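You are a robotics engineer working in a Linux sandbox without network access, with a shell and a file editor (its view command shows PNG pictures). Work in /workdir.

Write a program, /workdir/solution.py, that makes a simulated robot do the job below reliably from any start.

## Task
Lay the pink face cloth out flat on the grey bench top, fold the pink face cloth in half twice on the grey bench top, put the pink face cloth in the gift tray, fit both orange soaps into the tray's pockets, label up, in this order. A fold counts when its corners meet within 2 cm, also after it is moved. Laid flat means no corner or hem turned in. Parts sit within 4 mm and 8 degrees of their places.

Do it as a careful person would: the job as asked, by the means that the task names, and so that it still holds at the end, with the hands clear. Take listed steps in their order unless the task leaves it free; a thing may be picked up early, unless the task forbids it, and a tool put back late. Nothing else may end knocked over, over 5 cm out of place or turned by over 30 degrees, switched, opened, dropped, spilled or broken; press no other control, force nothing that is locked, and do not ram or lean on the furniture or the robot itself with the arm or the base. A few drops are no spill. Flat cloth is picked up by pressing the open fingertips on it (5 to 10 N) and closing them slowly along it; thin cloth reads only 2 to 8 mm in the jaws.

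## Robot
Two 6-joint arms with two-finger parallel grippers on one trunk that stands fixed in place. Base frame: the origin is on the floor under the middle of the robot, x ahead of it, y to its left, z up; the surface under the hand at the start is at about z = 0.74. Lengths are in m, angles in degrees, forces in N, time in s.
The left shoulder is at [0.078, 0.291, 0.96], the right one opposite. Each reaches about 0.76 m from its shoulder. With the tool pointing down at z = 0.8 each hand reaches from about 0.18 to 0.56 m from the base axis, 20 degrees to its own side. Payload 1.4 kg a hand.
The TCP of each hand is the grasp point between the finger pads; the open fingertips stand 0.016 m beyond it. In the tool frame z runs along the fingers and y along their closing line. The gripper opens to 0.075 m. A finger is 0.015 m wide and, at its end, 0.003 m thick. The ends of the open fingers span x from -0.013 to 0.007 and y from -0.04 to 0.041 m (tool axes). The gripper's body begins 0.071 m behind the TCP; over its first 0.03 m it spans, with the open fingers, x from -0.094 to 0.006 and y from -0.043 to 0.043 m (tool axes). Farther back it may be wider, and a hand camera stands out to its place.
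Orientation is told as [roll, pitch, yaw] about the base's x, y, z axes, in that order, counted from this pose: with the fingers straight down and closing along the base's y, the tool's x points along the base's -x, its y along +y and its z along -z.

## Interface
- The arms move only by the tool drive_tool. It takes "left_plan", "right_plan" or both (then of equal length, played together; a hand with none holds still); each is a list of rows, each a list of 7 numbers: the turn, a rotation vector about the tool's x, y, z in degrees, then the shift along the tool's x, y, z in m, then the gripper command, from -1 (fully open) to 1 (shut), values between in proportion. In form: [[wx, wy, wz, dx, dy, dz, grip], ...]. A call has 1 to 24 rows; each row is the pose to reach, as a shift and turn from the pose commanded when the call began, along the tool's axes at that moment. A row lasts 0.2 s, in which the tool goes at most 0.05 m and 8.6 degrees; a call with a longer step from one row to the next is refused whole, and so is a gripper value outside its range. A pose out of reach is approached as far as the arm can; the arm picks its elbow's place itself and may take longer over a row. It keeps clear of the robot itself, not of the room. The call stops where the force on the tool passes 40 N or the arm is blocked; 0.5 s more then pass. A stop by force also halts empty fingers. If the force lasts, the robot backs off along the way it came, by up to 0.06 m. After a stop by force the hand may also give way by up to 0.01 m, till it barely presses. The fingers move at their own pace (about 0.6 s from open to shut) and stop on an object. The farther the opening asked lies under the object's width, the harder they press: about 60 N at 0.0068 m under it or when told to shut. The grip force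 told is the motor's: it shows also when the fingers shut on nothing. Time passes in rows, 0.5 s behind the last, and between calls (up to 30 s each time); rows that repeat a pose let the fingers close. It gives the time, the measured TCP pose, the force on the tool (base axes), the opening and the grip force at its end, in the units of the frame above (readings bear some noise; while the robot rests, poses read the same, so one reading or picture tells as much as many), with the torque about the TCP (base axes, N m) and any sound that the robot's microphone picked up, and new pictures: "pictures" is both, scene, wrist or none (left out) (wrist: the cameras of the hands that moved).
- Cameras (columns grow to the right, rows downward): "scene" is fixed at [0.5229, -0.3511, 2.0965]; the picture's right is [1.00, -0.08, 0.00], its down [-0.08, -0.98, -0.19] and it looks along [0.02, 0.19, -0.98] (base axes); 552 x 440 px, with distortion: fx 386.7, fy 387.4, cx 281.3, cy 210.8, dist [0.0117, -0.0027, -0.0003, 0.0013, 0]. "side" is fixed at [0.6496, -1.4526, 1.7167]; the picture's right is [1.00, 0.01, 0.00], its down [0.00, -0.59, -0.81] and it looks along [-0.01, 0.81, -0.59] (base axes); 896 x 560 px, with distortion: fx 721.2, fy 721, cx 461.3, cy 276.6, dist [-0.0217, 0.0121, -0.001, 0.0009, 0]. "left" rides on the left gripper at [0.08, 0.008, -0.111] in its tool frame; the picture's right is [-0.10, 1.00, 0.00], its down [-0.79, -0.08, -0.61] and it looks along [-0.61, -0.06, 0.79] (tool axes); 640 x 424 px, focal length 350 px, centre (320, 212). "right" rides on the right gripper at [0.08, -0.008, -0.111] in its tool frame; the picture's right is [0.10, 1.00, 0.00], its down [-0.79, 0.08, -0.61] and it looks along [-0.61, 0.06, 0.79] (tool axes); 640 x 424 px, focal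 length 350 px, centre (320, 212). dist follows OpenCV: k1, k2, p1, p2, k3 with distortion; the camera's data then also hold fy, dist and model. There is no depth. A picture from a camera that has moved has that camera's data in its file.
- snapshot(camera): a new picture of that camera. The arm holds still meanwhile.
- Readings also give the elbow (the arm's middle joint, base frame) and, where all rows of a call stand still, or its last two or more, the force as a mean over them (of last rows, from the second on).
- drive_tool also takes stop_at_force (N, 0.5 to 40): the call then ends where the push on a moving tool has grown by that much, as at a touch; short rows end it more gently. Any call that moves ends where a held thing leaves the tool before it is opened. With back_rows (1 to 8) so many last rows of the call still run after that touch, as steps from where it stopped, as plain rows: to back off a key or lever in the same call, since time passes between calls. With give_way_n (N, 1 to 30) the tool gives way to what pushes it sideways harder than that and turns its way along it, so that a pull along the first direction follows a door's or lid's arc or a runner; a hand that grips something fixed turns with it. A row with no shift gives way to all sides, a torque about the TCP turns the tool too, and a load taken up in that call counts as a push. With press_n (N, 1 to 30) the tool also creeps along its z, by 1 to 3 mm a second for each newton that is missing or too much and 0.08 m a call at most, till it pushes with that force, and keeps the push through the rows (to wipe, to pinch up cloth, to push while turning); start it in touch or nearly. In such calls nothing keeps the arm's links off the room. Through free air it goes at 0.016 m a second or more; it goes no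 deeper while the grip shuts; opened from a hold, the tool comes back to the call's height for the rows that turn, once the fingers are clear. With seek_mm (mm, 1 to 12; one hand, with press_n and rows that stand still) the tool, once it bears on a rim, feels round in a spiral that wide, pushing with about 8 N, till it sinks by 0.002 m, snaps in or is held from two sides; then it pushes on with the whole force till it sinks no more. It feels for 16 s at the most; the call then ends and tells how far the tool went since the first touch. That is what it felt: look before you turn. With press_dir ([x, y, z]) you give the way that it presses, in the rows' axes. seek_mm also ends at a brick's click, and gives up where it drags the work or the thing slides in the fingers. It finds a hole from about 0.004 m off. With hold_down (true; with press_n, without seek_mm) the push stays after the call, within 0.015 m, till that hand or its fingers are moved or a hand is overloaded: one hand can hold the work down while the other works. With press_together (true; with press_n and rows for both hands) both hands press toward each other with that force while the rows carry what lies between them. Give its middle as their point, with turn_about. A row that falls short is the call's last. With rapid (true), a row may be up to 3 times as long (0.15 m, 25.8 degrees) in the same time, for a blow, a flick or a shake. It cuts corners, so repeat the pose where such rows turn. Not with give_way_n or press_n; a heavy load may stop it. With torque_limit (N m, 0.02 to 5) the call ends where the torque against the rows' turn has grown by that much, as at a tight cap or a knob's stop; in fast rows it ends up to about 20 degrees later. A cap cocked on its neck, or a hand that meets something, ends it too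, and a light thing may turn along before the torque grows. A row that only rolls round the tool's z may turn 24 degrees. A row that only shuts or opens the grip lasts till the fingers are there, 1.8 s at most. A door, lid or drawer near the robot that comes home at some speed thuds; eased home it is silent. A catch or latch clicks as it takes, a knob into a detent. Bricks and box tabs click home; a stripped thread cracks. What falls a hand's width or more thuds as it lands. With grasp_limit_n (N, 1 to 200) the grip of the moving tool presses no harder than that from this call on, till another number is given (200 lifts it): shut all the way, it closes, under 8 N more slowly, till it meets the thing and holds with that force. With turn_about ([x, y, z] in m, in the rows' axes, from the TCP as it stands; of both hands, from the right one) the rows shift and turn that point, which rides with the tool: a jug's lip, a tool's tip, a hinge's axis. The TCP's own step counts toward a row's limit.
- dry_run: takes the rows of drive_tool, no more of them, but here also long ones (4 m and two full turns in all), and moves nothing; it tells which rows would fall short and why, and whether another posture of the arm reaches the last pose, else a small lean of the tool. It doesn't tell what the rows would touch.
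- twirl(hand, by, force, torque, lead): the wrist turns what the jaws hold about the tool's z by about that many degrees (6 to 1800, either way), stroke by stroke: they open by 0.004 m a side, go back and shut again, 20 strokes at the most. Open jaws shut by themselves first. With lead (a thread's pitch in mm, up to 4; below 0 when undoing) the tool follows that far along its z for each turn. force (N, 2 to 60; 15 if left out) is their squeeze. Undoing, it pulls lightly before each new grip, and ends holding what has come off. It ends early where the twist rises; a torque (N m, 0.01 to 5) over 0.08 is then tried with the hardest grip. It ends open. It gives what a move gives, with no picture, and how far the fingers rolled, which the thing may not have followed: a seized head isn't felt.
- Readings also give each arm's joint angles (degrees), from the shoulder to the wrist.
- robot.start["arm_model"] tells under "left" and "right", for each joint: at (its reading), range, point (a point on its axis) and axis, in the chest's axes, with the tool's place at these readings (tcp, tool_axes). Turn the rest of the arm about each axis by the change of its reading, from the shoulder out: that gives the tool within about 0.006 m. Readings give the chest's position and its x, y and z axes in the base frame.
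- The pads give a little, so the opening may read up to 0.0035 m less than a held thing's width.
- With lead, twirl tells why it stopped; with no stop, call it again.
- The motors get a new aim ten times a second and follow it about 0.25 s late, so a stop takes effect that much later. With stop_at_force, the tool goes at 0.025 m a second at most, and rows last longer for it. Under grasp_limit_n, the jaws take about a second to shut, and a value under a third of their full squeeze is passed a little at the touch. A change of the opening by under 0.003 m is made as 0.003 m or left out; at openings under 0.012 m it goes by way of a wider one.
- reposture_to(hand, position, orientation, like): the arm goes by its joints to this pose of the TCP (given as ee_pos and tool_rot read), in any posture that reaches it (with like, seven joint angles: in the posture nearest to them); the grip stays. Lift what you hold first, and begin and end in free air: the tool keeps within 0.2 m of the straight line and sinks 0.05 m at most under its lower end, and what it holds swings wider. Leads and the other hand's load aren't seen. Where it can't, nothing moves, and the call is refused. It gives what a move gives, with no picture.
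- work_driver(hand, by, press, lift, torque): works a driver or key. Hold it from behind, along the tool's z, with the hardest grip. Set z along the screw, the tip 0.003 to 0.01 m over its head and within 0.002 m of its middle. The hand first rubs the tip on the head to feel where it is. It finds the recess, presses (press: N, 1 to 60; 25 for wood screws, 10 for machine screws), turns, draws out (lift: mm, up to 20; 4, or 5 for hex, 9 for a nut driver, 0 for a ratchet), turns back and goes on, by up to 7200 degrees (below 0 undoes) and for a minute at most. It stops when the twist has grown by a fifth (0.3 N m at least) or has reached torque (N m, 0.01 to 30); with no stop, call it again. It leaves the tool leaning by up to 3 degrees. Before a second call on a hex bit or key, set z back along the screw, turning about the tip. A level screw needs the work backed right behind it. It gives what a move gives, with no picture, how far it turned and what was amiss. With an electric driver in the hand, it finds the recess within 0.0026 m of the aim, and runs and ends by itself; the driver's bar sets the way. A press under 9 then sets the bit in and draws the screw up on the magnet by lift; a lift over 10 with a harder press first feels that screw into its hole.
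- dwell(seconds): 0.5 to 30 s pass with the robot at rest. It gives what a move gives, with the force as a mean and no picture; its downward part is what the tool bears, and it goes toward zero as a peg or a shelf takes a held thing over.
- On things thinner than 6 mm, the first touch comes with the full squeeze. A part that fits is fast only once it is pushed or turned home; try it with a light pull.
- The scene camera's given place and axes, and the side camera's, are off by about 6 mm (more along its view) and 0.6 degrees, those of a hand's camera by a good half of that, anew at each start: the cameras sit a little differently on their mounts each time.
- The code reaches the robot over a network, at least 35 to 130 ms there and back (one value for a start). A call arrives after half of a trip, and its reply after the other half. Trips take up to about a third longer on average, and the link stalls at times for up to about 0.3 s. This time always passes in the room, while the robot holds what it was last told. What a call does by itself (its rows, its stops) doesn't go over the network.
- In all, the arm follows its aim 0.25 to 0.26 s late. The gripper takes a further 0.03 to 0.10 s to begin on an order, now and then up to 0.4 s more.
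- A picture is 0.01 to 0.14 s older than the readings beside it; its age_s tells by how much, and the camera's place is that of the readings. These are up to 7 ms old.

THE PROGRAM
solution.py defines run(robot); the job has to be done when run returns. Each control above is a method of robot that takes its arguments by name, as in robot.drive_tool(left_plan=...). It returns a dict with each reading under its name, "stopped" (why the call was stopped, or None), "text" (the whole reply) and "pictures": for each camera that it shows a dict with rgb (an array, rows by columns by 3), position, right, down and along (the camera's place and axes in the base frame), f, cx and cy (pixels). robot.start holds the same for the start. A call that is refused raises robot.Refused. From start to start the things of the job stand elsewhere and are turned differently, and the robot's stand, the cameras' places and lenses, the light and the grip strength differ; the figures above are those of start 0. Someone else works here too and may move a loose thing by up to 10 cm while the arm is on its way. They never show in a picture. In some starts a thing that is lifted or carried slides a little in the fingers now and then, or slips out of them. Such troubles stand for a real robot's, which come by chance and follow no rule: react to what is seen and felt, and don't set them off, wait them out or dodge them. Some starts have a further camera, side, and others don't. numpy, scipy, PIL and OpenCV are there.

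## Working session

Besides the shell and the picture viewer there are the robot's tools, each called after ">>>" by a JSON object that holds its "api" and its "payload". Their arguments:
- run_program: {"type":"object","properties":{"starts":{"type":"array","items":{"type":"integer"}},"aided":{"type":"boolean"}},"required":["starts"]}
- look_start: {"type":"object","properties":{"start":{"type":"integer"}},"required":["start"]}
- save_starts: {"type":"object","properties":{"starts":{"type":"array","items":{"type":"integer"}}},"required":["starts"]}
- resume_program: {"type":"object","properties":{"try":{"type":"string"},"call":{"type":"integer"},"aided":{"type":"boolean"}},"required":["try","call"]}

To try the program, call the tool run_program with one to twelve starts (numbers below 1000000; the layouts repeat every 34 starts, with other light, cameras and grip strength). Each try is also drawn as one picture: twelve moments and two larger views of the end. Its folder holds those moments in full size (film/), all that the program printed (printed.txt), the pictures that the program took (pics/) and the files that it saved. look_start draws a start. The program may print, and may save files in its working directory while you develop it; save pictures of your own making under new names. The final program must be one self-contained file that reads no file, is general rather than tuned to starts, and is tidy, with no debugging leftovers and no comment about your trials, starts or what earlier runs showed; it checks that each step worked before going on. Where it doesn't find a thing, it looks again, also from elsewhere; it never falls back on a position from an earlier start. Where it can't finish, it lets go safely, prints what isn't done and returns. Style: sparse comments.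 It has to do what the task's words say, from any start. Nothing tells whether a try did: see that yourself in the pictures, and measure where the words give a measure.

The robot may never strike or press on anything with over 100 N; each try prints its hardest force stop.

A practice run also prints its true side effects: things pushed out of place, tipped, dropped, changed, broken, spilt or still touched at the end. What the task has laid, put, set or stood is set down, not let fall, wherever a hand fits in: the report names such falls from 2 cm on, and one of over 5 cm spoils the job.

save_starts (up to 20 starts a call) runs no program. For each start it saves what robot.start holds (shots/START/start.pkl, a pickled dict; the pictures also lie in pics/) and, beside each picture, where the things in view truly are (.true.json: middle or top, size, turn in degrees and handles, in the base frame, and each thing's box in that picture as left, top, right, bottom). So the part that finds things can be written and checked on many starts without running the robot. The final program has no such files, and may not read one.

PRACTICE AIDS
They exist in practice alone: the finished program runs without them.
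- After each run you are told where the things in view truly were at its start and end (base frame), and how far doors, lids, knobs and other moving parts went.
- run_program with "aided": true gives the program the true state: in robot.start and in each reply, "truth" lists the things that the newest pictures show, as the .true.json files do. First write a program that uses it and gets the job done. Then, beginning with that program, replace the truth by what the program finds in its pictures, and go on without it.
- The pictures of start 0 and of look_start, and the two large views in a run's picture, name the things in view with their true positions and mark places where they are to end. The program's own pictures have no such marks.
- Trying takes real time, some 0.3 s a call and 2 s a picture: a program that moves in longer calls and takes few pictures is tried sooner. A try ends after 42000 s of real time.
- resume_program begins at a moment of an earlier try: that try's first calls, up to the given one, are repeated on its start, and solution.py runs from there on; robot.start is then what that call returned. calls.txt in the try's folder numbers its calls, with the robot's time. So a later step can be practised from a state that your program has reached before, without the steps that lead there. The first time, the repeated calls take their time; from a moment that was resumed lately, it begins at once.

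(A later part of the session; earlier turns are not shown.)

```bash
cd /workdir; cat src/a_base.py src/c_rig.py
```

```text
"""Spread a face cloth, fold it twice, lay it in the gift tray and seat two soaps."""
import itertools
import math
import re

import cv2
import numpy as np
from scipy.optimize import least_squares
from scipy.spatial.transform import Rotation as Rot

BENCH = 0.74
TIP = 0.016
SPAN = 0.075
CLOTH = 0.265
SIGN = {'left': 1.0, 'right': -1.0}
HANDS = tuple(SIGN)
UP = np.array([0.0, 0.0, 1.0])
DOWN = np.diag([-1.0, 1.0, -1.0])


class Failed(Exception):
    """A step that did not work."""


# ---------------------------------------------------------------- geometry

def norm(v):
    return float(np.linalg.norm(v))


def unit(v):
    return np.asarray(v, float) / max(norm(v), 1e-9)


def bearing(v):
    return math.degrees(math.atan2(v[1], v[0]))


def heading(a):
    return np.array([math.cos(math.radians(a)), math.sin(math.radians(a))])


def left_of(v):
    return np.array([-v[1], v[0]])


def wrap(a, period=360):
    return (a + period / 2) % period - period / 2


def rx(a):
    c, s = math.cos(a), math.sin(a)
    return np.array([[1, 0, 0], [0, c, -s], [0, s, c]])


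def ry(a):
    c, s = math.cos(a), math.sin(a)
    return np.array([[c, 0, s], [0, 1, 0], [-s, 0, c]])


def rz(a):
    c, s = math.cos(a), math.sin(a)
    return np.array([[c, -s, 0], [s, c, 0], [0, 0, 1]])


def turn_of(vector):
    return cv2.Rodrigues(np.asarray(vector, float))[0]


def turn_between(a, b):
    return Rot.from_matrix(a.T @ b).as_rotvec()


def tool(yaw, pitch=0.0, roll=0.0):
    """Fingers down and closing across `yaw`; pitch points them along it, roll to its left."""
    return rz(math.radians(yaw)) @ rx(math.radians(roll)) @ ry(-math.radians(pitch)) @ DOWN


def over(xy, height, R):
    """TCP position that has the fingertips `height` above the bench at xy."""
    return np.array([xy[0], xy[1], BENCH + height]) - TIP * R[:, 2]


def tips(p, R):
    return p + TIP * R[:, 2]


# ---------------------------------------------------------------- arm model

UPPER, FORE, WRIST, BEND = 0.264, 0.2522, 0.0737, math.radians(13.76)
HAND = np.array([0.044, 0.0, 0.1666])
LIMITS = np.radians([[-144, 169], [-84, 114], [38, 171], [-82, 82], [7, 173], [-112, 112]])
STIFFNESS = np.array([80.0, 80.0, 80.0, 10.0, 10.0, 10.0])
FRICTION = np.radians([0.3, 1.2, 0.9, 0.65, 0.4, 0.55])
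# Spheres round the gripper, the wrist and the camera: tool x, y, z and radius.
BULK = np.array([[0, 0.03, 0, 0.012], [0, -0.03, 0, 0.012], [-0.02, 0.04, -0.09, 0.022],
                 [-0.02, -0.04, -0.09, 0.022], [-0.06, 0, -0.095, 0.045],
                 [-0.044, 0, -0.1666, 0.069], [0.09, 0, -0.111, 0.02]])
PLATFORM = np.array([0.175, 0.41, 0.865])


def base_of(hand):
    return np.array([0.06, 0.3 * SIGN[hand], 0.96])


def forward(hand, q):
    """TCP position, orientation and position Jacobian at joint angles q."""
    s = SIGN[hand]
    A = rz(-s * q[0])

    def link(a):
        return A[:, 0] * math.sin(a) + UP * math.cos(a)

    shoulder = base_of(hand) + 0.02 * A[:, 0]
    elbow = shoulder + UPPER * link(q[1])
    knuckle = elbow + FORE * link(q[1] + q[2] - BEND)
    pitch = q[1] + q[2] + q[3]
    wrist = knuckle + WRIST * link(pitch)
    B = A @ ry(pitch - math.pi)
    C = B @ rx(s * (q[4] - math.pi / 2))
    R = C @ rz(s * q[5]) @ DOWN
    p = wrist + R @ HAND
    axes = np.array([-s * UP, A[:, 1], A[:, 1], A[:, 1], s * B[:, 0], s * C[:, 2]])
    points = np.array([base_of(hand), shoulder, elbow, knuckle, wrist, wrist])
    return p, R, np.cross(axes, p - points).T


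def inverse(hand, p, R):
    s = SIGN[hand]
    w = p - R @ HAND - base_of(hand)
    azimuth = math.atan2(w[1], w[0])
    M = rz(-azimuth) @ R @ DOWN
    pitch = math.atan2(M[0, 2], M[2, 2]) + math.pi
    x = math.hypot(w[0], w[1]) - 0.02 - WRIST * math.sin(pitch)
    z = w[2] - WRIST * math.cos(pitch)
    k = (x * x + z * z - UPPER ** 2 - FORE ** 2) / (2 * UPPER * FORE)
    if abs(k) > 1:
        return None
    bend = math.acos(k)
    lift = math.atan2(x, z) - math.atan2(FORE * math.sin(bend), UPPER + FORE * k)
    side = math.asin(-max(-1.0, min(1.0, M[1, 2])))
    return np.array([-s * azimuth, lift, bend + BEND, pitch - lift - bend - BEND,
                     s * side + math.pi / 2, s * math.atan2(M[1, 0], M[1, 1])])


def reaches(hand, p, R):
    q = inverse(hand, p, R)
    if q is None or (q < LIMITS[:, 0]).any() or (q > LIMITS[:, 1]).any():
        return False
    centres = p + BULK[:, :3] @ R.T
    beyond = np.maximum(np.c_[centres[:, 0], abs(centres[:, 1]), centres[:, 2]] - PLATFORM, 0)
    post = np.linalg.norm(centres[:, :2] - base_of(hand)[:2], axis=1) - 0.06
    return bool((np.minimum(np.linalg.norm(beyond, axis=1), post) > BULK[:, 3]).all())


def gap_between(a, b):
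    """Free room between two grippers at poses a and b."""
    ca, cb = a[0] + BULK[:, :3] @ a[1].T, b[0] + BULK[:, :3] @ b[1].T
    return float((np.linalg.norm(ca[:, None] - cb, axis=2) - BULK[:, 3, None] - BULK[:, 3]).min())


def leaning(hand, xy, height, R):
    """The pose nearest to R with the fingertips at a place, leaning as far as the reach needs."""
    out = unit(np.asarray(xy) - base_of(hand)[:2])
    axis = np.array([out[1], -out[0], 0])
    for twist in (0, 10, -10, 20, -20, 35, -35):
        for tilt in [*range(0, 76, 2), *range(-2, -30, -2)]:
            Q = turn_of(axis * math.radians(tilt)) @ rz(math.radians(twist)) @ R
            if reaches(hand, over(xy, height, Q), Q):
                return over(xy, height, Q), Q
    raise Failed(f'the {hand} hand cannot reach [{xy[0]:.2f}, {xy[1]:.2f}]')


def grasps(hand, xy, wanted, slack=0):
    """Ways to set the fingertips down at xy, near one of the (yaw, roll) wanted: (cost, orientation)."""
    found = []
    margin = 0.012 * unit(np.asarray(xy) - base_of(hand)[:2])
    for rank, (yaw, roll) in enumerate(wanted):
        for off in range(-slack, slack + 1, 10 if slack > 20 else 5):
            for pitch in range(-32, 37, 4):
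                R = tool(yaw + off, pitch, roll)
                if all(reaches(hand, over(xy + k * margin, z, R), R) for k, z in ((-0.5, -0.02), (1, 0), (1, 0.04))):
                    found.append((abs(off) + 0.7 * abs(pitch) + 12 * rank, R))
    return sorted(found, key=lambda f: f[0])


def across(direction):
    """Both ways of closing the fingers across a direction."""
    return [(bearing(direction), 0), (bearing(direction) + 180, 0)]


def along(inward, lean):
    """Both ways of closing the fingers along a direction, pointing into it by `lean`."""
    return [(bearing(inward) - 90, lean), (bearing(inward) + 90, -lean)]


def yaw_of(R):
    return bearing(R[:, 1]) - 90


def pitch_of(R):
    return math.degrees(math.asin(R[:2, 2] @ heading(yaw_of(R))))


# ---------------------------------------------------------------- motion

class Arm:
    """What one arm was told, what it is meant to do, and how it lags."""

    def __init__(self, pose, width):
        self.sent = self.goal = pose
        self.width = width
        self.adrift = False
        self.side = np.zeros(6)
        self.lead = np.array([-FRICTION, FRICTION])
        self.mounts = []
        self.grey = None


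class Rig:
    """Moves the hands through absolute poses, leading each joint by its friction."""

    def __init__(self, robot):
        self.robot = robot
        self.reply = robot.start
        self.scene = None, None
        self.has_side = 'side' in self.reply.get('pictures', {})
        self.arms = {h: Arm(self.pose(h), 0.0 if self.squeeze(h) > 3 else self.width(h)) for h in HANDS}
        for hand in HANDS:
            if hand in self.reply.get('pictures', {}):
                self.hand_view(hand)

    def pose(self, hand):
        R = Rot.from_euler('xyz', self.reply[hand + '_tool_rot'], degrees=True).as_matrix() @ DOWN
        return np.array(self.reply[hand + '_ee_pos'], float), R

    def width(self, hand):
        return self.reply[hand + '_width']

    def squeeze(self, hand):
        return self.reply[hand + '_finger_force']

    def aims(self, hand, poses, push):
        arm = self.arms[hand]
        before, aims = inverse(hand, *arm.goal), []
        for p, R, width in poses:
            q = inverse(hand, p, R)
            if q is not None and before is not None:
                arm.side = np.clip(arm.side + (q - before) / math.radians(0.25), -1, 1)
                lead = arm.lead.mean(0) + arm.side * (arm.lead[1] - arm.lead[0]) / 2
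                if push:
                    lead = lead - push * forward(hand, q)[2][2] / STIFFNESS
                p, R, _ = forward(hand, q + lead)
            aims.append((p, R, width))
            before = q
        return aims

    @staticmethod
    def subdivide(starts, paths, step, degrees):
        rows, now = {h: [] for h in paths}, dict(starts)
        for stops in zip(*paths.values()):
            legs, count = {}, 1
            for hand, stop in zip(paths, stops):
                p0, R0, w0 = now[hand]
                now[hand] = p, R, w = [old if new is None else new for old, new in zip(now[hand], stop)]
                legs[hand] = p0, R0, w0, p - p0, turn_between(R0, R), w - w0
                count = max(count, math.ceil(norm(p - p0) / step - 1e-6),
                            math.ceil(math.degrees(norm(legs[hand][4])) / degrees - 1e-6))
            for hand, (p0, R0, w0, dp, dr, dw) in legs.items():
                rows[hand] += [(p0 + f * dp, R0 @ turn_of(f * dr), w0 + f * dw)
                               for f in np.arange(1, count + 1) / count]
        return rows

    def plans(self, rows):
        plans = {}
        for hand, poses in rows.items():
            (p0, R0), before = self.arms[hand].sent, np.zeros(3)
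            plan = plans[hand + '_plan'] = []
            for p, R, width in poses:
                turn = np.degrees(turn_between(R0, R))
                before = min((turn, turn - 360 * unit(turn)), key=lambda t: norm(t - before))
                plan.append(np.r_[before, R0.T @ (p - p0), np.clip(round(1 - 2 * width / SPAN, 4), -1, 1)].tolist())
        return plans

    def feasible(self, rows):
        sparse = {h: r[::-math.ceil(len(r) / 24)][::-1] for h, r in rows.items()}
        text = self.robot.dry_run(**self.plans(sparse))['text']
        if 'fall short' in text: log('  | DRY', text[:200])  #DEV
        return 'fall short' not in text

    def move(self, paths, step=0.03, push=0.0, hold=0, check=False, pictures=None, **options):
        """Play paths of (position, orientation, opening), None keeping a value; True if not cut short."""
        arms = {h: self.arms[h] for h in paths}
        sides = {h: a.side for h, a in arms.items()}
        pace = 3 if options.get('rapid') else 1
        poses = self.subdivide({h: (*a.goal, a.width) for h, a in arms.items()}, paths, step, 7.5 * pace)
        aims = {h: self.aims(h, poses[h], push) for h in arms}
        rows = self.subdivide({h: (*a.sent, a.width) for h, a in arms.items()}, aims, 0.049 * pace, 8.4 * pace)
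        if check and not self.feasible(rows):
            for hand, arm in arms.items():
                arm.side = sides[hand]
            return False
        rows = {h: r + r[-1:] * hold for h, r in rows.items()}
        left = len(next(iter(rows.values())))
        while left:
            done = min(left, 24)
            extra = {'pictures': pictures} if pictures and done == left else {}
            self.reply = self.robot.drive_tool(**self.plans({h: r[:done] for h, r in rows.items()}),
                                               **options, **extra)
            dev_reply(self.reply)  #DEV
            short = re.findall(r'out of reach.*?row (\d+).*?short by ([\d.]+) m', self.reply['text'])
            if short:
                done = min(int(row) for row, _ in short)
            for hand, arm in arms.items():
                *arm.sent, arm.width = rows[hand][done - 1]
                arm.adrift |= bool(short)
            if self.reply['stopped'] or any(float(by) > 0.003 for _, by in short):
                for hand, arm in arms.items():
                    arm.goal, arm.side = self.pose(hand), np.zeros(6)
                    if self.reply['stopped']:
                        arm.sent = arm.goal
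                return False
            rows, left = {h: r[done:] for h, r in rows.items()}, left - done
        for hand, arm in arms.items():
            arm.goal = poses[hand][-1][:2]
        return True

    def stay(self, hands, rows=1, **options):
        return self.move({h: [(None, None, None)] * rows for h in hands}, **options)

    def grip(self, hands, width, **options):
        return self.move({h: [(None, None, width)] for h in hands}, **options)

    def travel(self, goals, width=None, then=None, **options):
        """Go to poses through free air along the joints' own arcs, and on through `then`."""
        paths = {}
        for hand, goal in goals.items():
            q0, q1 = inverse(hand, *self.arms[hand].goal), inverse(hand, *goal)
            paths[hand] = [(*goal, width)] if q0 is None else (q0, q1)
        count = 1
        for hand, ends in paths.items():
            if len(ends) == 2:
                (p0, R0), (p1, R1) = self.arms[hand].goal, goals[hand]
                count = max(count, math.ceil(norm(p1 - p0) / 0.037),
                            math.ceil(math.degrees(norm(turn_between(R0, R1))) / 7))
        for hand, ends in paths.items():
            if len(ends) == 2:
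                floor = min(self.arms[hand].goal[0][2], goals[hand][0][2])
                steps = [forward(hand, ends[0] + (ends[1] - ends[0]) * k / count)[:2] for k in range(1, count + 1)]
                paths[hand] = [(np.r_[p[:2], max(p[2], floor)], R, width) for p, R in steps]
            else:
                paths[hand] = ends * count
            paths[hand] += then[hand] if then else []
        return self.move(paths, step=0.044, check=True, **options)

    def settle(self, hands, within=0.002, tries=3, **options):
        """Work off what the joints' friction has left of the error."""
        for _ in range(tries):
            astray = []
            for hand in hands:
                arm, now = self.arms[hand], self.pose(hand)
                if norm(now[0] - arm.goal[0]) < within and norm(turn_between(now[1], arm.goal[1])) < 0.02:
                    continue
                wanted, reached = inverse(hand, *arm.goal), inverse(hand, *now)
                if wanted is None or reached is None:
                    continue
                astray.append(hand)
                for j, error in enumerate(wanted - reached):
                    if abs(error) > math.radians(0.07):
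                        if abs(arm.side[j]) > 0.9:
                            arm.lead[int(arm.side[j] > 0), j] += 0.9 * error
                        arm.side[j] = math.copysign(1, error)
                arm.lead = np.clip(arm.lead, np.array([-FRICTION, FRICTION]) - 0.025,
                                   np.array([-FRICTION, FRICTION]) + 0.025)
            if not astray:
                break
            self.stay(hands, 2, **options)

    def rise(self, hands, height, width=None):
        """Straight up until the fingertips are that high."""
        paths = {}
        for hand in hands:
            p, R = self.arms[hand].goal
            end = tips(p, R)
            if end[2] < BENCH + height - 0.002:
                paths[hand] = [(*leaning(hand, end[:2], height, R), width)]
        return self.move(paths) if paths else True

    def park(self, hands=HANDS):
        """Out of the way at the sides, with open fingers."""
        goals = {}
        for hand in hands:
            R = tool(55 * SIGN[hand])
            goal = over((0.21, 0.53 * SIGN[hand]), 0.17, R), R
            if norm(self.arms[hand].goal[0] - goal[0]) > 0.01:
                goals[hand] = goal
        self.rise(goals, 0.1)
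        if goals and not self.travel(goals, SPAN):
            for hand in goals:
                self.arms[hand].adrift = True
        for hand, (p, R) in goals.items():
            arm = self.arms[hand]
            if arm.adrift:
                rpy = Rot.from_matrix(R @ DOWN).as_euler('xyz', degrees=True)
                try:
                    self.reply = self.robot.reposture_to(hand=hand, position=p.tolist(), orientation=rpy.tolist())
                except self.robot.Refused:
                    continue
                dev_show(self, hand, 'reposture')  #DEV
                arm.sent = arm.goal = self.pose(hand) if self.reply['stopped'] else (p, R)
                arm.side, arm.adrift = np.zeros(6), False

    def hand_view(self, hand):
        """The hand camera's picture in the last reply, placed by the fingertips that it shows."""
        if hand not in self.reply.get('pictures', {}):
            self.stay([hand], pictures='wrist')
        arm, view = self.arms[hand], View(self.reply['pictures'][hand])
        p, R = self.pose(hand)
        if self.width(hand) > 0.035 and self.squeeze(hand) < 2:
            error = view.mount_error(p, R, self.width(hand))
            if error is not None:
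                arm.mounts.append(error)
        if arm.mounts:
            view.at = view.at + R @ np.median(arm.mounts, 0)
        view.hide_gripper(p, R, self.width(hand))
        view.balance()
        return view

    def fixed_view(self, camera='scene'):
        reply = self.robot.snapshot(camera=camera)
        dev_reply(reply)  #DEV
        view = View(reply['pictures'][camera])
        ahead = [[0.3, -0.3, BENCH], [0.75, -0.3, BENCH], [0.75, 0.35, BENCH], [0.3, 0.35, BENCH]]
        region = cv2.fillConvexPoly(np.zeros_like(view.seen), view.pixels(ahead).astype(np.int32), 1)
        view.balance(region > 0)
        return view

    def outlooks(self):
        """Views of the bench: the scene camera's first, then those from elsewhere."""
        self.park()
        if self.scene[0] is not self.reply:
            self.scene = self.reply, self.fixed_view()
        yield self.scene[1]
        yield self.fixed_view()
        if self.has_side:
            yield self.fixed_view('side')
        for y in (0.25, 0.0):
            for hand in HANDS:
                R = tool(0, 55)
                if self.travel({hand: leaning(hand, (0.4, y * SIGN[hand]), 0.4, R)}, hold=1, pictures='wrist'):
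                    view = self.hand_view(hand)
                    self.park()
                    yield view

    def search(self, finder, what):
        for view in self.outlooks():
            found = finder(view)
            if found:
                return found
        raise Failed(f'{what} is not to be seen')
```

```bash
cd /workdir; cat src/b_vision.py src/d_things.py
```

```text
# ---------------------------------------------------------------- pictures

# Corners of a finger in the tool frame, y counted outward from its pad.
FINGER = np.array([[0.008, 0, 0.016], [0.008, 0.003, 0.016], [-0.013, 0, 0.016], [-0.013, 0.003, 0.016],
                   [0.007, 0.025, -0.05], [0.007, -0.001, -0.05], [-0.05, -0.001, -0.05],
                   [-0.04, 0.028, -0.05], [0.007, 0.025, -0.075]])
HOUSING = np.array([[x, y, z] for x in (0.006, -0.09) for y in (-0.046, 0.046) for z in (-0.056, -0.1)])


class View:
    """A picture with its camera, and its colours as measured against the grey bench."""

    def __init__(self, picture):
        self.rgb = np.asarray(picture['rgb'], np.float32)
        self.at = np.array(picture['position'], float)
        u, _, vt = np.linalg.svd([picture['right'], picture['down'], picture['along']])
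        self.axes = u @ vt
        self.K = np.array([[picture['f'], 0, picture['cx']],
                           [0, picture.get('fy') or picture['f'], picture['cy']], [0, 0, 1.0]])
        self.dist = np.array(np.zeros(5) if picture.get('dist') is None else picture['dist'], float)
        self.seen = np.ones(self.rgb.shape[:2], np.uint8)
        self.grey = None

    def pixels(self, points):
        c = (np.asarray(points, float) - self.at) @ self.axes.T
        depth = np.maximum(c[..., 2], 1e-3)
        x, y = c[..., 0] / depth, c[..., 1] / depth
        k1, k2, p1, p2, k3 = self.dist
        r2 = np.minimum(x * x + y * y, 2.0)
        g = 1 + r2 * (k1 + r2 * (k2 + r2 * k3))
        x, y = x * g + 2 * p1 * x * y + p2 * (r2 + 2 * x * x), y * g + p1 * (r2 + 2 * y * y) + 2 * p2 * x * y
        return np.stack([self.K[0, 0] * x + self.K[0, 2], self.K[1, 1] * y + self.K[1, 2]], -1)

    def hide(self, points):
        hull = cv2.convexHull(self.pixels(points).astype(np.int32))
        cv2.fillConvexPoly(self.seen, hull, 0)
        cv2.polylines(self.seen, [hull], True, 0, 4)

    def hide_gripper(self, p, R, width):
        for part in [HOUSING] + [(FINGER + [0, width / 2, 0]) * [1, s, 1] for s in (1, -1)]:
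            self.hide(p + part @ R.T)

    def hide_pink(self):
        r, g, b = cv2.split(cv2.blur(self.rgb, (5, 5)) / self.grey)
        pink = (r > 1.1 * g) & (g - b < 0.03 * g + 0.4 * (r - g))
        pink = cv2.morphologyEx(pink.astype(np.uint8), cv2.MORPH_OPEN, np.ones((7, 7), np.uint8))
        self.seen[cv2.dilate(pink, np.ones((9, 9), np.uint8)) > 0] = 0

    def mount_error(self, p, R, width):
        """How far the camera sits from its given place, in tool axes, going by the fingertips."""
        ends = p + np.array([[0.007, s * (width / 2 + 0.0016), TIP] for s in (1, -1)]) @ R.T
        grey = cv2.GaussianBlur(self.rgb.mean(2), (0, 0), 0.8)
        found = []
        for u, v in self.pixels(ends).astype(int):
            window = grey[v - 30:v + 40, u - 32:u + 33]
            dark, bright = np.percentile(window, (4, 60))
            labels = cv2.connectedComponents((window < (dark + bright) / 2).astype(np.uint8))[1]
            rows, columns = np.nonzero(labels == np.bincount(labels[-1], minlength=2)[1:].argmax() + 1)
            if bright < 1.6 * dark or not len(rows) or rows.min() < 3:
                return None
            end = columns[rows < rows.min() + 3]
            if np.ptp(end) > 14:
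                return None
            found.append([u - 32 + end.mean(), v - 30 + rows.min() - 0.5])
        fit = least_squares(lambda d: (self.pixels(ends - R @ d) - found).ravel(), np.zeros(3), x_scale=0.001)
        return fit.x if abs(fit.fun).max() < 4 and norm(fit.x) < 0.015 else None

    def balance(self, region=None):
        """Take the commonest nearly colourless tone as the bench's grey."""
        rgb = cv2.blur(self.rgb, (5, 5))
        use = (self.seen > 0) if region is None else region
        px = rgb[use & (rgb.max(2) < 250) & (rgb.min(2) > 45)][::3]
        ab = np.log(px[:, [0, 2]] / px[:, 1:2])
        plain = (ab[:, 0] < 0.12) & (abs(ab[:, 1] + 0.03) < 0.18) & (ab[:, 0] > -0.22)
        self.grey = np.median(px[plain], 0) if plain.sum() > 200 else np.full(3, 160.0)


class Patch:
    """A view redrawn from straight above on a level plane; columns run along x, rows along y."""

    def __init__(self, view, low, high, res, z=BENCH + 0.003):
        self.low, self.res = np.array(low, float), res
        xs, ys = np.meshgrid(np.arange(low[0], high[0], res), np.arange(low[1], high[1], res))
        uv = view.pixels(np.stack([xs, ys, np.full_like(xs, z)], -1)).astype(np.float32)
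        rgb = cv2.remap(view.rgb, uv, None, cv2.INTER_LINEAR, borderMode=cv2.BORDER_REPLICATE)
        self.seen = cv2.remap(view.seen, uv, None, cv2.INTER_NEAREST) > 0
        self.xy = np.stack([xs, ys], -1)
        rgb = cv2.GaussianBlur(rgb, (0, 0), 0.8)
        self.glare = rgb[..., 0] > 249
        rgb = rgb * (view.grey[1] / view.grey)
        self.light = rgb[..., 1] / view.grey[1]
        self.red = (rgb[..., 0] - rgb[..., 1]) / (rgb[..., 1] + 12)
        self.yellow = (rgb[..., 1] - rgb[..., 2]) / (rgb[..., 1] + 12)
        self.rgb = rgb  #DEV

    def place(self, px):
        return self.low + np.asarray(px, float) * self.res

    def pink(self):
        level = np.where(self.yellow < 0.03 + 0.4 * self.red, self.red, 0).astype(np.float32)
        size = int(0.03 / self.res) | 1
        smooth = cv2.blur(level, (size // 5 | 1, size // 5 | 1))
        peak = cv2.dilate(smooth, np.ones((size, size), np.uint8))
        # The cloth is the first thing to be overexposed, and then loses its colour.
        mask = (level > np.clip(0.5 * peak, 0.06, 0.17)) | (self.glare & (self.yellow < 0.09))
        mask &= self.seen & (self.light > 0.2)
        return cv2.morphologyEx(mask.astype(np.uint8), cv2.MORPH_OPEN, np.ones((3, 3), np.uint8))

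    def wood(self):
        return ramp(self.yellow, 0.08, 0.18) * ramp(self.red, -0.08, -0.02) * self.seen

    def mean_over(self, level, yaw, *boxes):
        """At each place, the mean level in boxes (x, y, half length, half width) turned by yaw."""
        half = int(max(math.hypot(abs(x) + a, abs(y) + b) for x, y, a, b in boxes) / self.res) + 2
        xy = np.stack(np.meshgrid(*[np.arange(-half, half + 1) * self.res] * 2), -1)
        u, v = xy @ heading(yaw), xy @ heading(yaw + 90)
        kernel = sum(np.clip(0.5 + np.minimum(a - abs(u - x), b - abs(v - y)) / self.res, 0, 1)
                     for x, y, a, b in boxes)
        return cv2.filter2D(level.astype(np.float32), -1, kernel / kernel.sum(), borderType=cv2.BORDER_CONSTANT)


def ramp(level, start, end):
    return np.clip((level - start) / (end - start), 0, 1)


def fit_line(points):
    middle = points.mean(0)
    return middle, np.linalg.svd(points - middle, full_matrices=False)[2][0]


def crossing(a, b):
    return a[0] + a[1] * np.linalg.solve(np.c_[a[1], -b[1]], b[0] - a[0])[0]


class Corner:
    def __init__(self, index, xy, inward, angle):
        self.index, self.xy, self.inward, self.angle = index, xy, inward, angle


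class Outline:
    """The cloth's silhouette: points 2 mm apart, anticlockwise, and its corners."""

    STEP = 0.002

    def __init__(self, points):
        if cv2.contourArea(points.astype(np.float32), True) < 0:
            points = points[::-1]
        points = sum(np.roll(points, k, 0) for k in range(-2, 3)) / 5
        ring = np.vstack([points, points[:1]])
        run = np.r_[0, np.cumsum(np.linalg.norm(np.diff(ring, axis=0), axis=1))]
        at = np.arange(0, run[-1], self.STEP)
        self.points = np.c_[np.interp(at, run, ring[:, 0]), np.interp(at, run, ring[:, 1])]
        m = cv2.moments((self.points * 1000).astype(np.float32))
        self.area = m['m00'] / 1e6
        self.centre = np.array([m['m10'], m['m01']]) / m['m00'] / 1000
        self.corners = self.find_corners()

    def stretch(self, a, b):
        return self.points[np.arange(a, b + 1) % len(self.points)]

    def find_corners(self):
        pts = self.points
        ahead = np.roll(pts, -14, 0) - np.roll(pts, -3, 0)
        behind = np.roll(pts, 3, 0) - np.roll(pts, 14, 0)
        bend = wrap(np.degrees(np.arctan2(ahead[:, 1], ahead[:, 0]) - np.arctan2(behind[:, 1], behind[:, 0])))
        bend = sum(np.roll(bend, k) for k in range(-3, 4)) / 7
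        peak = np.max([np.roll(bend, k) for k in range(-12, 13)], 0)
        corners = []
        for i in np.flatnonzero((bend >= peak) & (bend > 38)):
            inward = unit(unit(ahead[i]) - unit(behind[i]))
            near = self.stretch(i - 6, i + 6)
            k = int(np.argmin(near @ inward))
            corners.append(Corner(i + k - 6, near[k], inward, 180 - bend[i]))
        return corners

    def between(self, a, b):
        return self.stretch(a.index, a.index + (b.index - a.index) % len(self.points))

    def bulge(self, a, b):
        """How far the outline strays from the straight line from corner a on to corner b."""
        return float(abs((self.between(a, b) - a.xy) @ left_of(unit(b.xy - a.xy))).max())

    def quad(self):
        """The four crossings of the sides of the enclosing rectangle, each side fitted by itself."""
        box = cv2.boxPoints(cv2.minAreaRect((self.points * 1000).astype(np.float32))) / 1000
        if cv2.contourArea(box.astype(np.float32), True) < 0:
            box = box[::-1]
        ends = [int(np.argmin(np.linalg.norm(self.points - c, axis=1))) for c in box]
        lines = []
        for a, b in zip(ends, ends[1:] + ends[:1]):
            side = self.stretch(a, a + (b - a) % len(self.points))
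            lines.append(fit_line(side[len(side) // 10:len(side) - len(side) // 10]))
        return np.array([crossing(lines[i - 1], lines[i]) for i in range(4)])

    def is_like(self, other):
        return np.linalg.norm(self.points[::5, None] - other.points, axis=2).min(1).mean() < 0.005

    def is_flat(self):
        if self.area < 0.955 * CLOTH ** 2:
            return False
        quad = self.quad()
        sides = np.linalg.norm(quad - np.roll(quad, 1, 0), axis=1)
        cut = max(np.linalg.norm(self.points - c, axis=1).min() for c in quad)
        return sides.min() > 0.955 * CLOTH and cut < 0.011

    def is_folded(self, length, width):
        """Whether it is about a rectangle of these shares of the cloth's side."""
        if not -0.035 < self.area / CLOTH ** 2 - length * width < 0.085:
            return False
        quad = self.quad()
        sides = np.sort(np.linalg.norm(quad - np.roll(quad, 1, 0), axis=1))
        return abs(sides - 0.01 - CLOTH * np.repeat([width, length], 2)).max() < 0.035


def find_cloth(view):
    patch = Patch(view, (0.05, -0.85), (1.0, 0.95), 0.0015)
    mask = cv2.morphologyEx(patch.pink(), cv2.MORPH_CLOSE, np.ones((3, 3), np.uint8))
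    contours = cv2.findContours(mask, cv2.RETR_EXTERNAL, cv2.CHAIN_APPROX_NONE)[0]
    best, most = None, 0.03
    for contour in contours:
        if 0.006 < cv2.contourArea(contour) * patch.res ** 2 < 1.4 * CLOTH ** 2:
            inside = cv2.drawContours(np.zeros_like(mask), [contour], 0, 1, -1) > 0
            pinkness = np.percentile(patch.red[inside] - patch.yellow[inside], 80)
            if pinkness > most:
                best, most = contour, pinkness
    return None if best is None else Outline(patch.place(best[:, 0]))


def match_outline(view, points, xy, radius, search, z):
    """Where a hand camera sees the stretch of the outline round xy: the shift, or None."""
    res, half = 0.001, 1.5 * radius + search
    patch = Patch(view, xy - half, xy + half, res, BENCH + z)
    sample = np.where(patch.seen, 2.0 * patch.pink() - 1, 0)
    pad = int(search / res)
    drawn = np.zeros(np.add(sample.shape, 2 * pad), np.uint8)
    cv2.fillPoly(drawn, [np.round(((points - patch.low) / res + pad) * 8).astype(np.int32)], 1, shift=3)
    drawn = 2 * drawn.astype(np.float32) - 1
    shifts = (pad - np.stack(np.meshgrid(np.arange(2 * pad + 1), np.arange(2 * pad + 1)), -1)) * res
    shift = np.zeros(2)
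    for spread in (max(radius, 0.8 * search), radius, radius):
        weight = np.exp(-((patch.xy - xy - shift) ** 2).sum(-1) / (2 * spread ** 2)) * patch.seen
        if (weight * (sample > 0)).sum() < 0.03 * weight.sum():
            return None
        score = cv2.matchTemplate(drawn, (sample * weight / weight.sum()).astype(np.float32), cv2.TM_CCORR)
        best = np.unravel_index(np.argmax(score - 0.015 * (shifts ** 2).sum(-1) / search ** 2), score.shape)
        shift = shifts[best]
    DBG['match'] = round(float(score[best]), 2)  #DEV
    return shift if score[best] > 0.7 and abs(shift).max() < search else None



# ---------------------------------------------------------------- the tray and the soaps

# The tray's frame lies at the middle of its rim, x toward the pockets; a soap's at its centre, x lengthwise.
TRAY = np.array([0.134, 0.103, 0.032])
WALL, DIVIDER = 0.006, 0.069
BED, HALF_BED = np.array([-0.031, 0, -0.027]), 0.097
POCKETS = np.array([[0.1, 0.0462, -0.003], [0.1, -0.0462, -0.003]])
LIP, POCKET_DEPTH = np.array([0.022, 0.0277, 0]), 0.008
SOAP, ROUND, BAND = np.array([0.026, 0.02, 0.01]), 0.0018, 0.0143
CUBE = np.array([[x, y, z] for x in (1, -1) for y in (1, -1) for z in (1, -1)])
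BRIGHT, WARM, WOODEN = np.array([[0.4, 0.4, 0.4], [1, 0, -1], [1, 1, -1]])


def level_pose(xy, z, yaw):
    return np.array([xy[0], xy[1], z]), rz(math.radians(yaw))


def points_of(pose, points):
    return pose[0] + np.asarray(points, float) @ pose[1].T


def within(frame, pose):
    """A pose as told in another's frame."""
    return frame[1].T @ (pose[0] - frame[0]), frame[1].T @ pose[1]


def carried(frame, pose):
    return frame[0] + frame[1] @ pose[0], frame[1] @ pose[1]


def tray_edges():
    """Edges as (start, end, the way across them, the colour that is lost on crossing)."""
    x, y = TRAY[:2] - WALL / 2
    bars = [((-x, y, 0), (x, y, 0)), ((x, y, 0), (x, -y, 0)), ((x, -y, 0), (-x, -y, 0)),
            ((-x, -y, 0), (-x, y, 0)), ((DIVIDER, y, 0), (DIVIDER, -y, 0))]
    edges = []
    for a, b in np.array(bars):
        run = unit(b - a) * WALL
        for out in (np.cross(run, UP), np.cross(UP, run)):
            edges.append((a + run + out / 2, b - run + out / 2, out, WOODEN))
    for pocket, side in itertools.product(POCKETS, ((1, 0, 0), (-1, 0, 0), (0, 1, 0), (0, -1, 0))):
        middle, run = pocket + side * LIP, 0.9 * np.cross(side, UP) * LIP
        edges.append((middle - run, middle + run, -np.array(side), BRIGHT))
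    return edges


def soap_edges(eye):
    """The edges of a soap that are seen from `eye`, a point in its frame."""
    x, y, z = np.eye(3)
    core, edges = SOAP - ROUND, []
    faces = [s * axis for axis in (z, y, x) for s in (1, -1)]
    shown = [face @ eye > abs(face) @ SOAP + 0.05 * norm(eye) for face in faces]
    for i, face in enumerate(faces):
        for j, other in enumerate(faces):
            if not shown[i] or face @ other or shown[j] and i > 0:
                continue
            run, axis = np.cross(face, other), (face + other) * core
            out = unit(face + other) if shown[j] else unit(np.cross(run, eye - axis))
            middle, end = axis + ROUND * out * np.sign(out @ (face + other)), abs(run) @ core
            spans = [(-end, -BAND - 0.001), (BAND + 0.001, end)] if run @ x else [(-end, end)]
            if shown[j]:
                spans = [(0.002 - BAND, BAND - 0.002)] if run @ x else spans
            edges += [(middle + a * run, middle + b * run, other, BRIGHT if shown[j] else WARM) for a, b in spans]
        if shown[i] and not face @ x:
            run = np.cross(face, x) * core
            edges += [(face * SOAP + s * BAND * x - run, face * SOAP + s * BAND * x + run, -s * x, WARM)
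                      for s in (1, -1)]
    return edges


def fit_edges(view, edges, pose, doubt, step, blurs):
    """Pull a pose, known to `doubt` (shifts, turns), onto the picture's edges: (share of them found, pose)."""
    rows = [(a + f * (b - a), unit(b - a), unit(out), colour) for a, b, out, colour in edges
            for f in np.linspace(0, 1, int(norm(b - a) / step) + 2)]
    points, tangents, outs, colours = map(np.array, zip(*rows))
    image = cv2.GaussianBlur(view.rgb / view.grey.astype(np.float32), (0, 0), 0.7)
    prior = np.diag(1 / np.r_[doubt[:3], np.radians(doubt[3:])] ** 2)
    x = np.zeros(6)

    def moved(x):
        return pose[0] + x[:3], turn_of(x[3:]) @ pose[1]

    def project(x, offset=0):
        return view.pixels(points_of(moved(x), points + offset))

    def drops(at, normal, offsets):
        uv = (at[:, None] + offsets[:, None] * normal[:, None]).astype(np.float32)
        gap = (1.2 * normal[:, None]).astype(np.float32)
        before, after = (cv2.remap(image, uv + s * gap, None, cv2.INTER_LINEAR) for s in (-1, 1))
        seen = np.minimum(*(cv2.remap(view.seen, uv + 2 * s * gap, None, cv2.INTER_NEAREST) for s in (-1, 1)))
        return np.maximum(((before - after) * colours[:, None]).sum(-1), 0) * seen, seen

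    for blur in blurs:
        at = project(x)
        normal = (project(x, 1e-3 * tangents) - at)[:, ::-1] * [1, -1]
        normal *= np.sign((normal * (project(x, 1e-3 * outs) - at)).sum(1, keepdims=True))
        normal /= np.linalg.norm(normal, axis=1, keepdims=True) + 1e-9
        offsets = np.arange(-2 * blur - 1, 2 * blur + 1.1, 0.5)
        pull = drops(at, normal, offsets)[0] ** 3 * np.exp(-0.5 * (offsets / blur) ** 2)
        shift = pull @ offsets / (pull.sum(1) + 1e-9)
        weight = np.minimum(np.cbrt(pull.max(1)) / 0.15, 1) ** 2 / (blur ** 2 + 2 * shift ** 2) / 4
        J = np.stack([((project(x + d) - at) * normal).sum(1) / 1e-4 for d in 1e-4 * np.eye(6)], 1)
        x += np.linalg.solve(J.T * weight @ J + prior, J.T @ (weight * shift) * 1.3 - prior @ x)
    drop, seen = drops(project(x), normal, np.zeros(1))
    return float(np.minimum(drop / 0.12, 1).sum() / max(seen.sum(), 0.25 * len(seen))), moved(x)


def fit_tray(view, pose, doubt, blurs=(8, 6, 5, 4, 3, 3, 2, 2, 1.5, 1.5, 1.5)):
    return fit_edges(view, tray_edges(), pose, doubt, 0.003, blurs)


def fit_soap(view, pose, doubt, blurs=(8, 6, 5, 4, 3, 3, 2, 2)):
    for stage in (blurs, (2, 1.5, 1.5, 1.5)):
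        edges = soap_edges(pose[1].T @ (view.at - pose[0]))
        if not edges:
            return 0.0, pose
        score, pose = fit_edges(view, edges, pose, doubt, 0.0012, stage)
    return score, pose


def best_of(fits):
    return max(fits, key=lambda fit: fit[0])


def rough_tray(view, low, high, yaws):
    """The place and yaw, but for a half turn, at which the tray's outline best fits the wood in view."""
    patch = Patch(view, low, high, 0.004, BENCH + 0.02)
    wood, (a, b) = (2 * patch.wood() - 1) * patch.seen * (1 - patch.pink()), TRAY[:2]
    margin = [(s * (a + 0.02), 0, 0.015, b) for s in (1, -1)] + [(0, s * (b + 0.02), a, 0.015) for s in (1, -1)]
    scores = np.array([patch.mean_over(wood, yaw, (0, 0, a, b)) - 0.5 * patch.mean_over(wood, yaw, *margin)
                       for yaw in yaws])
    k, row, column = np.unravel_index(scores.argmax(), scores.shape)
    DBG['rough'] = round(float(scores.max()), 2)  #DEV
    return (patch.xy[row, column], yaws[k]) if scores.max() > 0.2 else None


def find_tray(view):
    """The tray's pose in a fixed camera's picture, or None."""
    rough = rough_tray(view, (0.05, -0.85), (1.0, 0.75), np.arange(0, 180, 5))
    if rough is None:
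        return None
    score, pose = best_of(fit_tray(view, level_pose(rough[0], BENCH + TRAY[2], rough[1] + flip),
                                   (0.02, 0.02, 0.005, 0.3, 0.3, 5), (4, 3, 3, 2, 2, 1.5, 1.5))
                          for flip in (0, 180))
    DBG['tray'] = DBG['rough'], score  #DEV
    return pose if score > 0.35 else None


def sight_tray(view, guess):
    """The tray's full pose in a hand camera's picture, or None."""
    doubt = (0.02, 0.02, 0.012, 4, 4, 5)
    fits = [fit_tray(view, guess, doubt)]
    if fits[0][0] < 0.85:
        rough = rough_tray(view, guess[0][:2] - 0.3, guess[0][:2] + 0.3,
                           bearing(guess[1][:, 0]) + np.arange(-30, 31, 5))
        for dx, dy in [(0, 0), (1, 0), (-1, 0), (0, 1), (0, -1), (1, 1), (1, -1), (-1, 1), (-1, -1)] if rough else []:
            start = level_pose(rough[0] + 0.011 * np.array([dx, dy]), BENCH + TRAY[2], rough[1])
            fits.append(fit_tray(view, start, doubt, (14, 12, 10, 8, 8, 6, 6, 5, 4, 3, 3, 2, 2, 1.5, 1.5)))
    score, pose = best_of(fits)
    DBG['tray'] = [round(f[0], 2) for f in fits]  #DEV
    return pose if score > 0.62 else None


def sight_soap(view, guess, spread=0.008):
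    """The full pose of a soap that lies about at `guess`, or None."""
    doubt = (0.01, 0.01, 0.008, 4, 4, 10)
    offsets = [(0, 0, 0), (1, 0, 0), (-1, 0, 0), (0, 1, 0), (0, -1, 0), (0, 0, 1), (0, 0, -1)]
    fits = [fit_soap(view, (guess[0] + spread * np.array(offset), guess[1]), doubt) for offset in offsets]
    score, pose = best_of(fits)
    DBG['soap'] = [round(f[0], 2) for f in fits]  #DEV
    return pose if score > 0.6 else None


def find_soaps(view, low=(0.1, -0.7), high=(0.78, 0.6), z=BENCH + 0.014):
    """Rough poses of the soaps that lie label up, the clearest first."""
    patch = Patch(view, low, high, 0.002, z + SOAP[2])
    orange = ramp(patch.red + patch.yellow, 0, 0.9) * patch.seen
    green = ramp(patch.red, 0, -0.4) * (patch.yellow > -0.02) * patch.seen
    middle, half, yaws, scores = (SOAP[0] + BAND) / 2, (SOAP[0] - BAND) / 2, np.arange(0, 180, 10), []
    for yaw in yaws:
        ends = np.minimum(*(patch.mean_over(orange, yaw, (s * middle, 0, half, SOAP[1])) for s in (1, -1)))
        band = patch.mean_over(orange, yaw, (0, 0, BAND - 0.003, SOAP[1]))
        stripe = np.maximum(*(patch.mean_over(green, yaw, (0, s * 0.015, 0.012, 0.005)) for s in (1, -1)))
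        scores.append(np.maximum(ends - band, 0) * (0.25 + ramp(stripe, 0.02, 0.3)))
    scores = np.array(scores)
    best, found = scores.max(0), []
    while best.max() > max(0.08, 0.25 * scores.max()) and len(found) < 2:
        spot = np.unravel_index(best.argmax(), best.shape)
        DBG.setdefault('soaps', []).append(round(float(best.max()), 2))  #DEV
        found.append(level_pose(patch.xy[spot], z, yaws[scores[:, spot[0], spot[1]].argmax()]))
        best[np.linalg.norm(patch.xy - patch.xy[spot], axis=2) < 0.055] = 0
    DBG.setdefault('soaps', []).append(round(float(best.max()), 2))  #DEV
    return found


DBG = {}  #DEV
```

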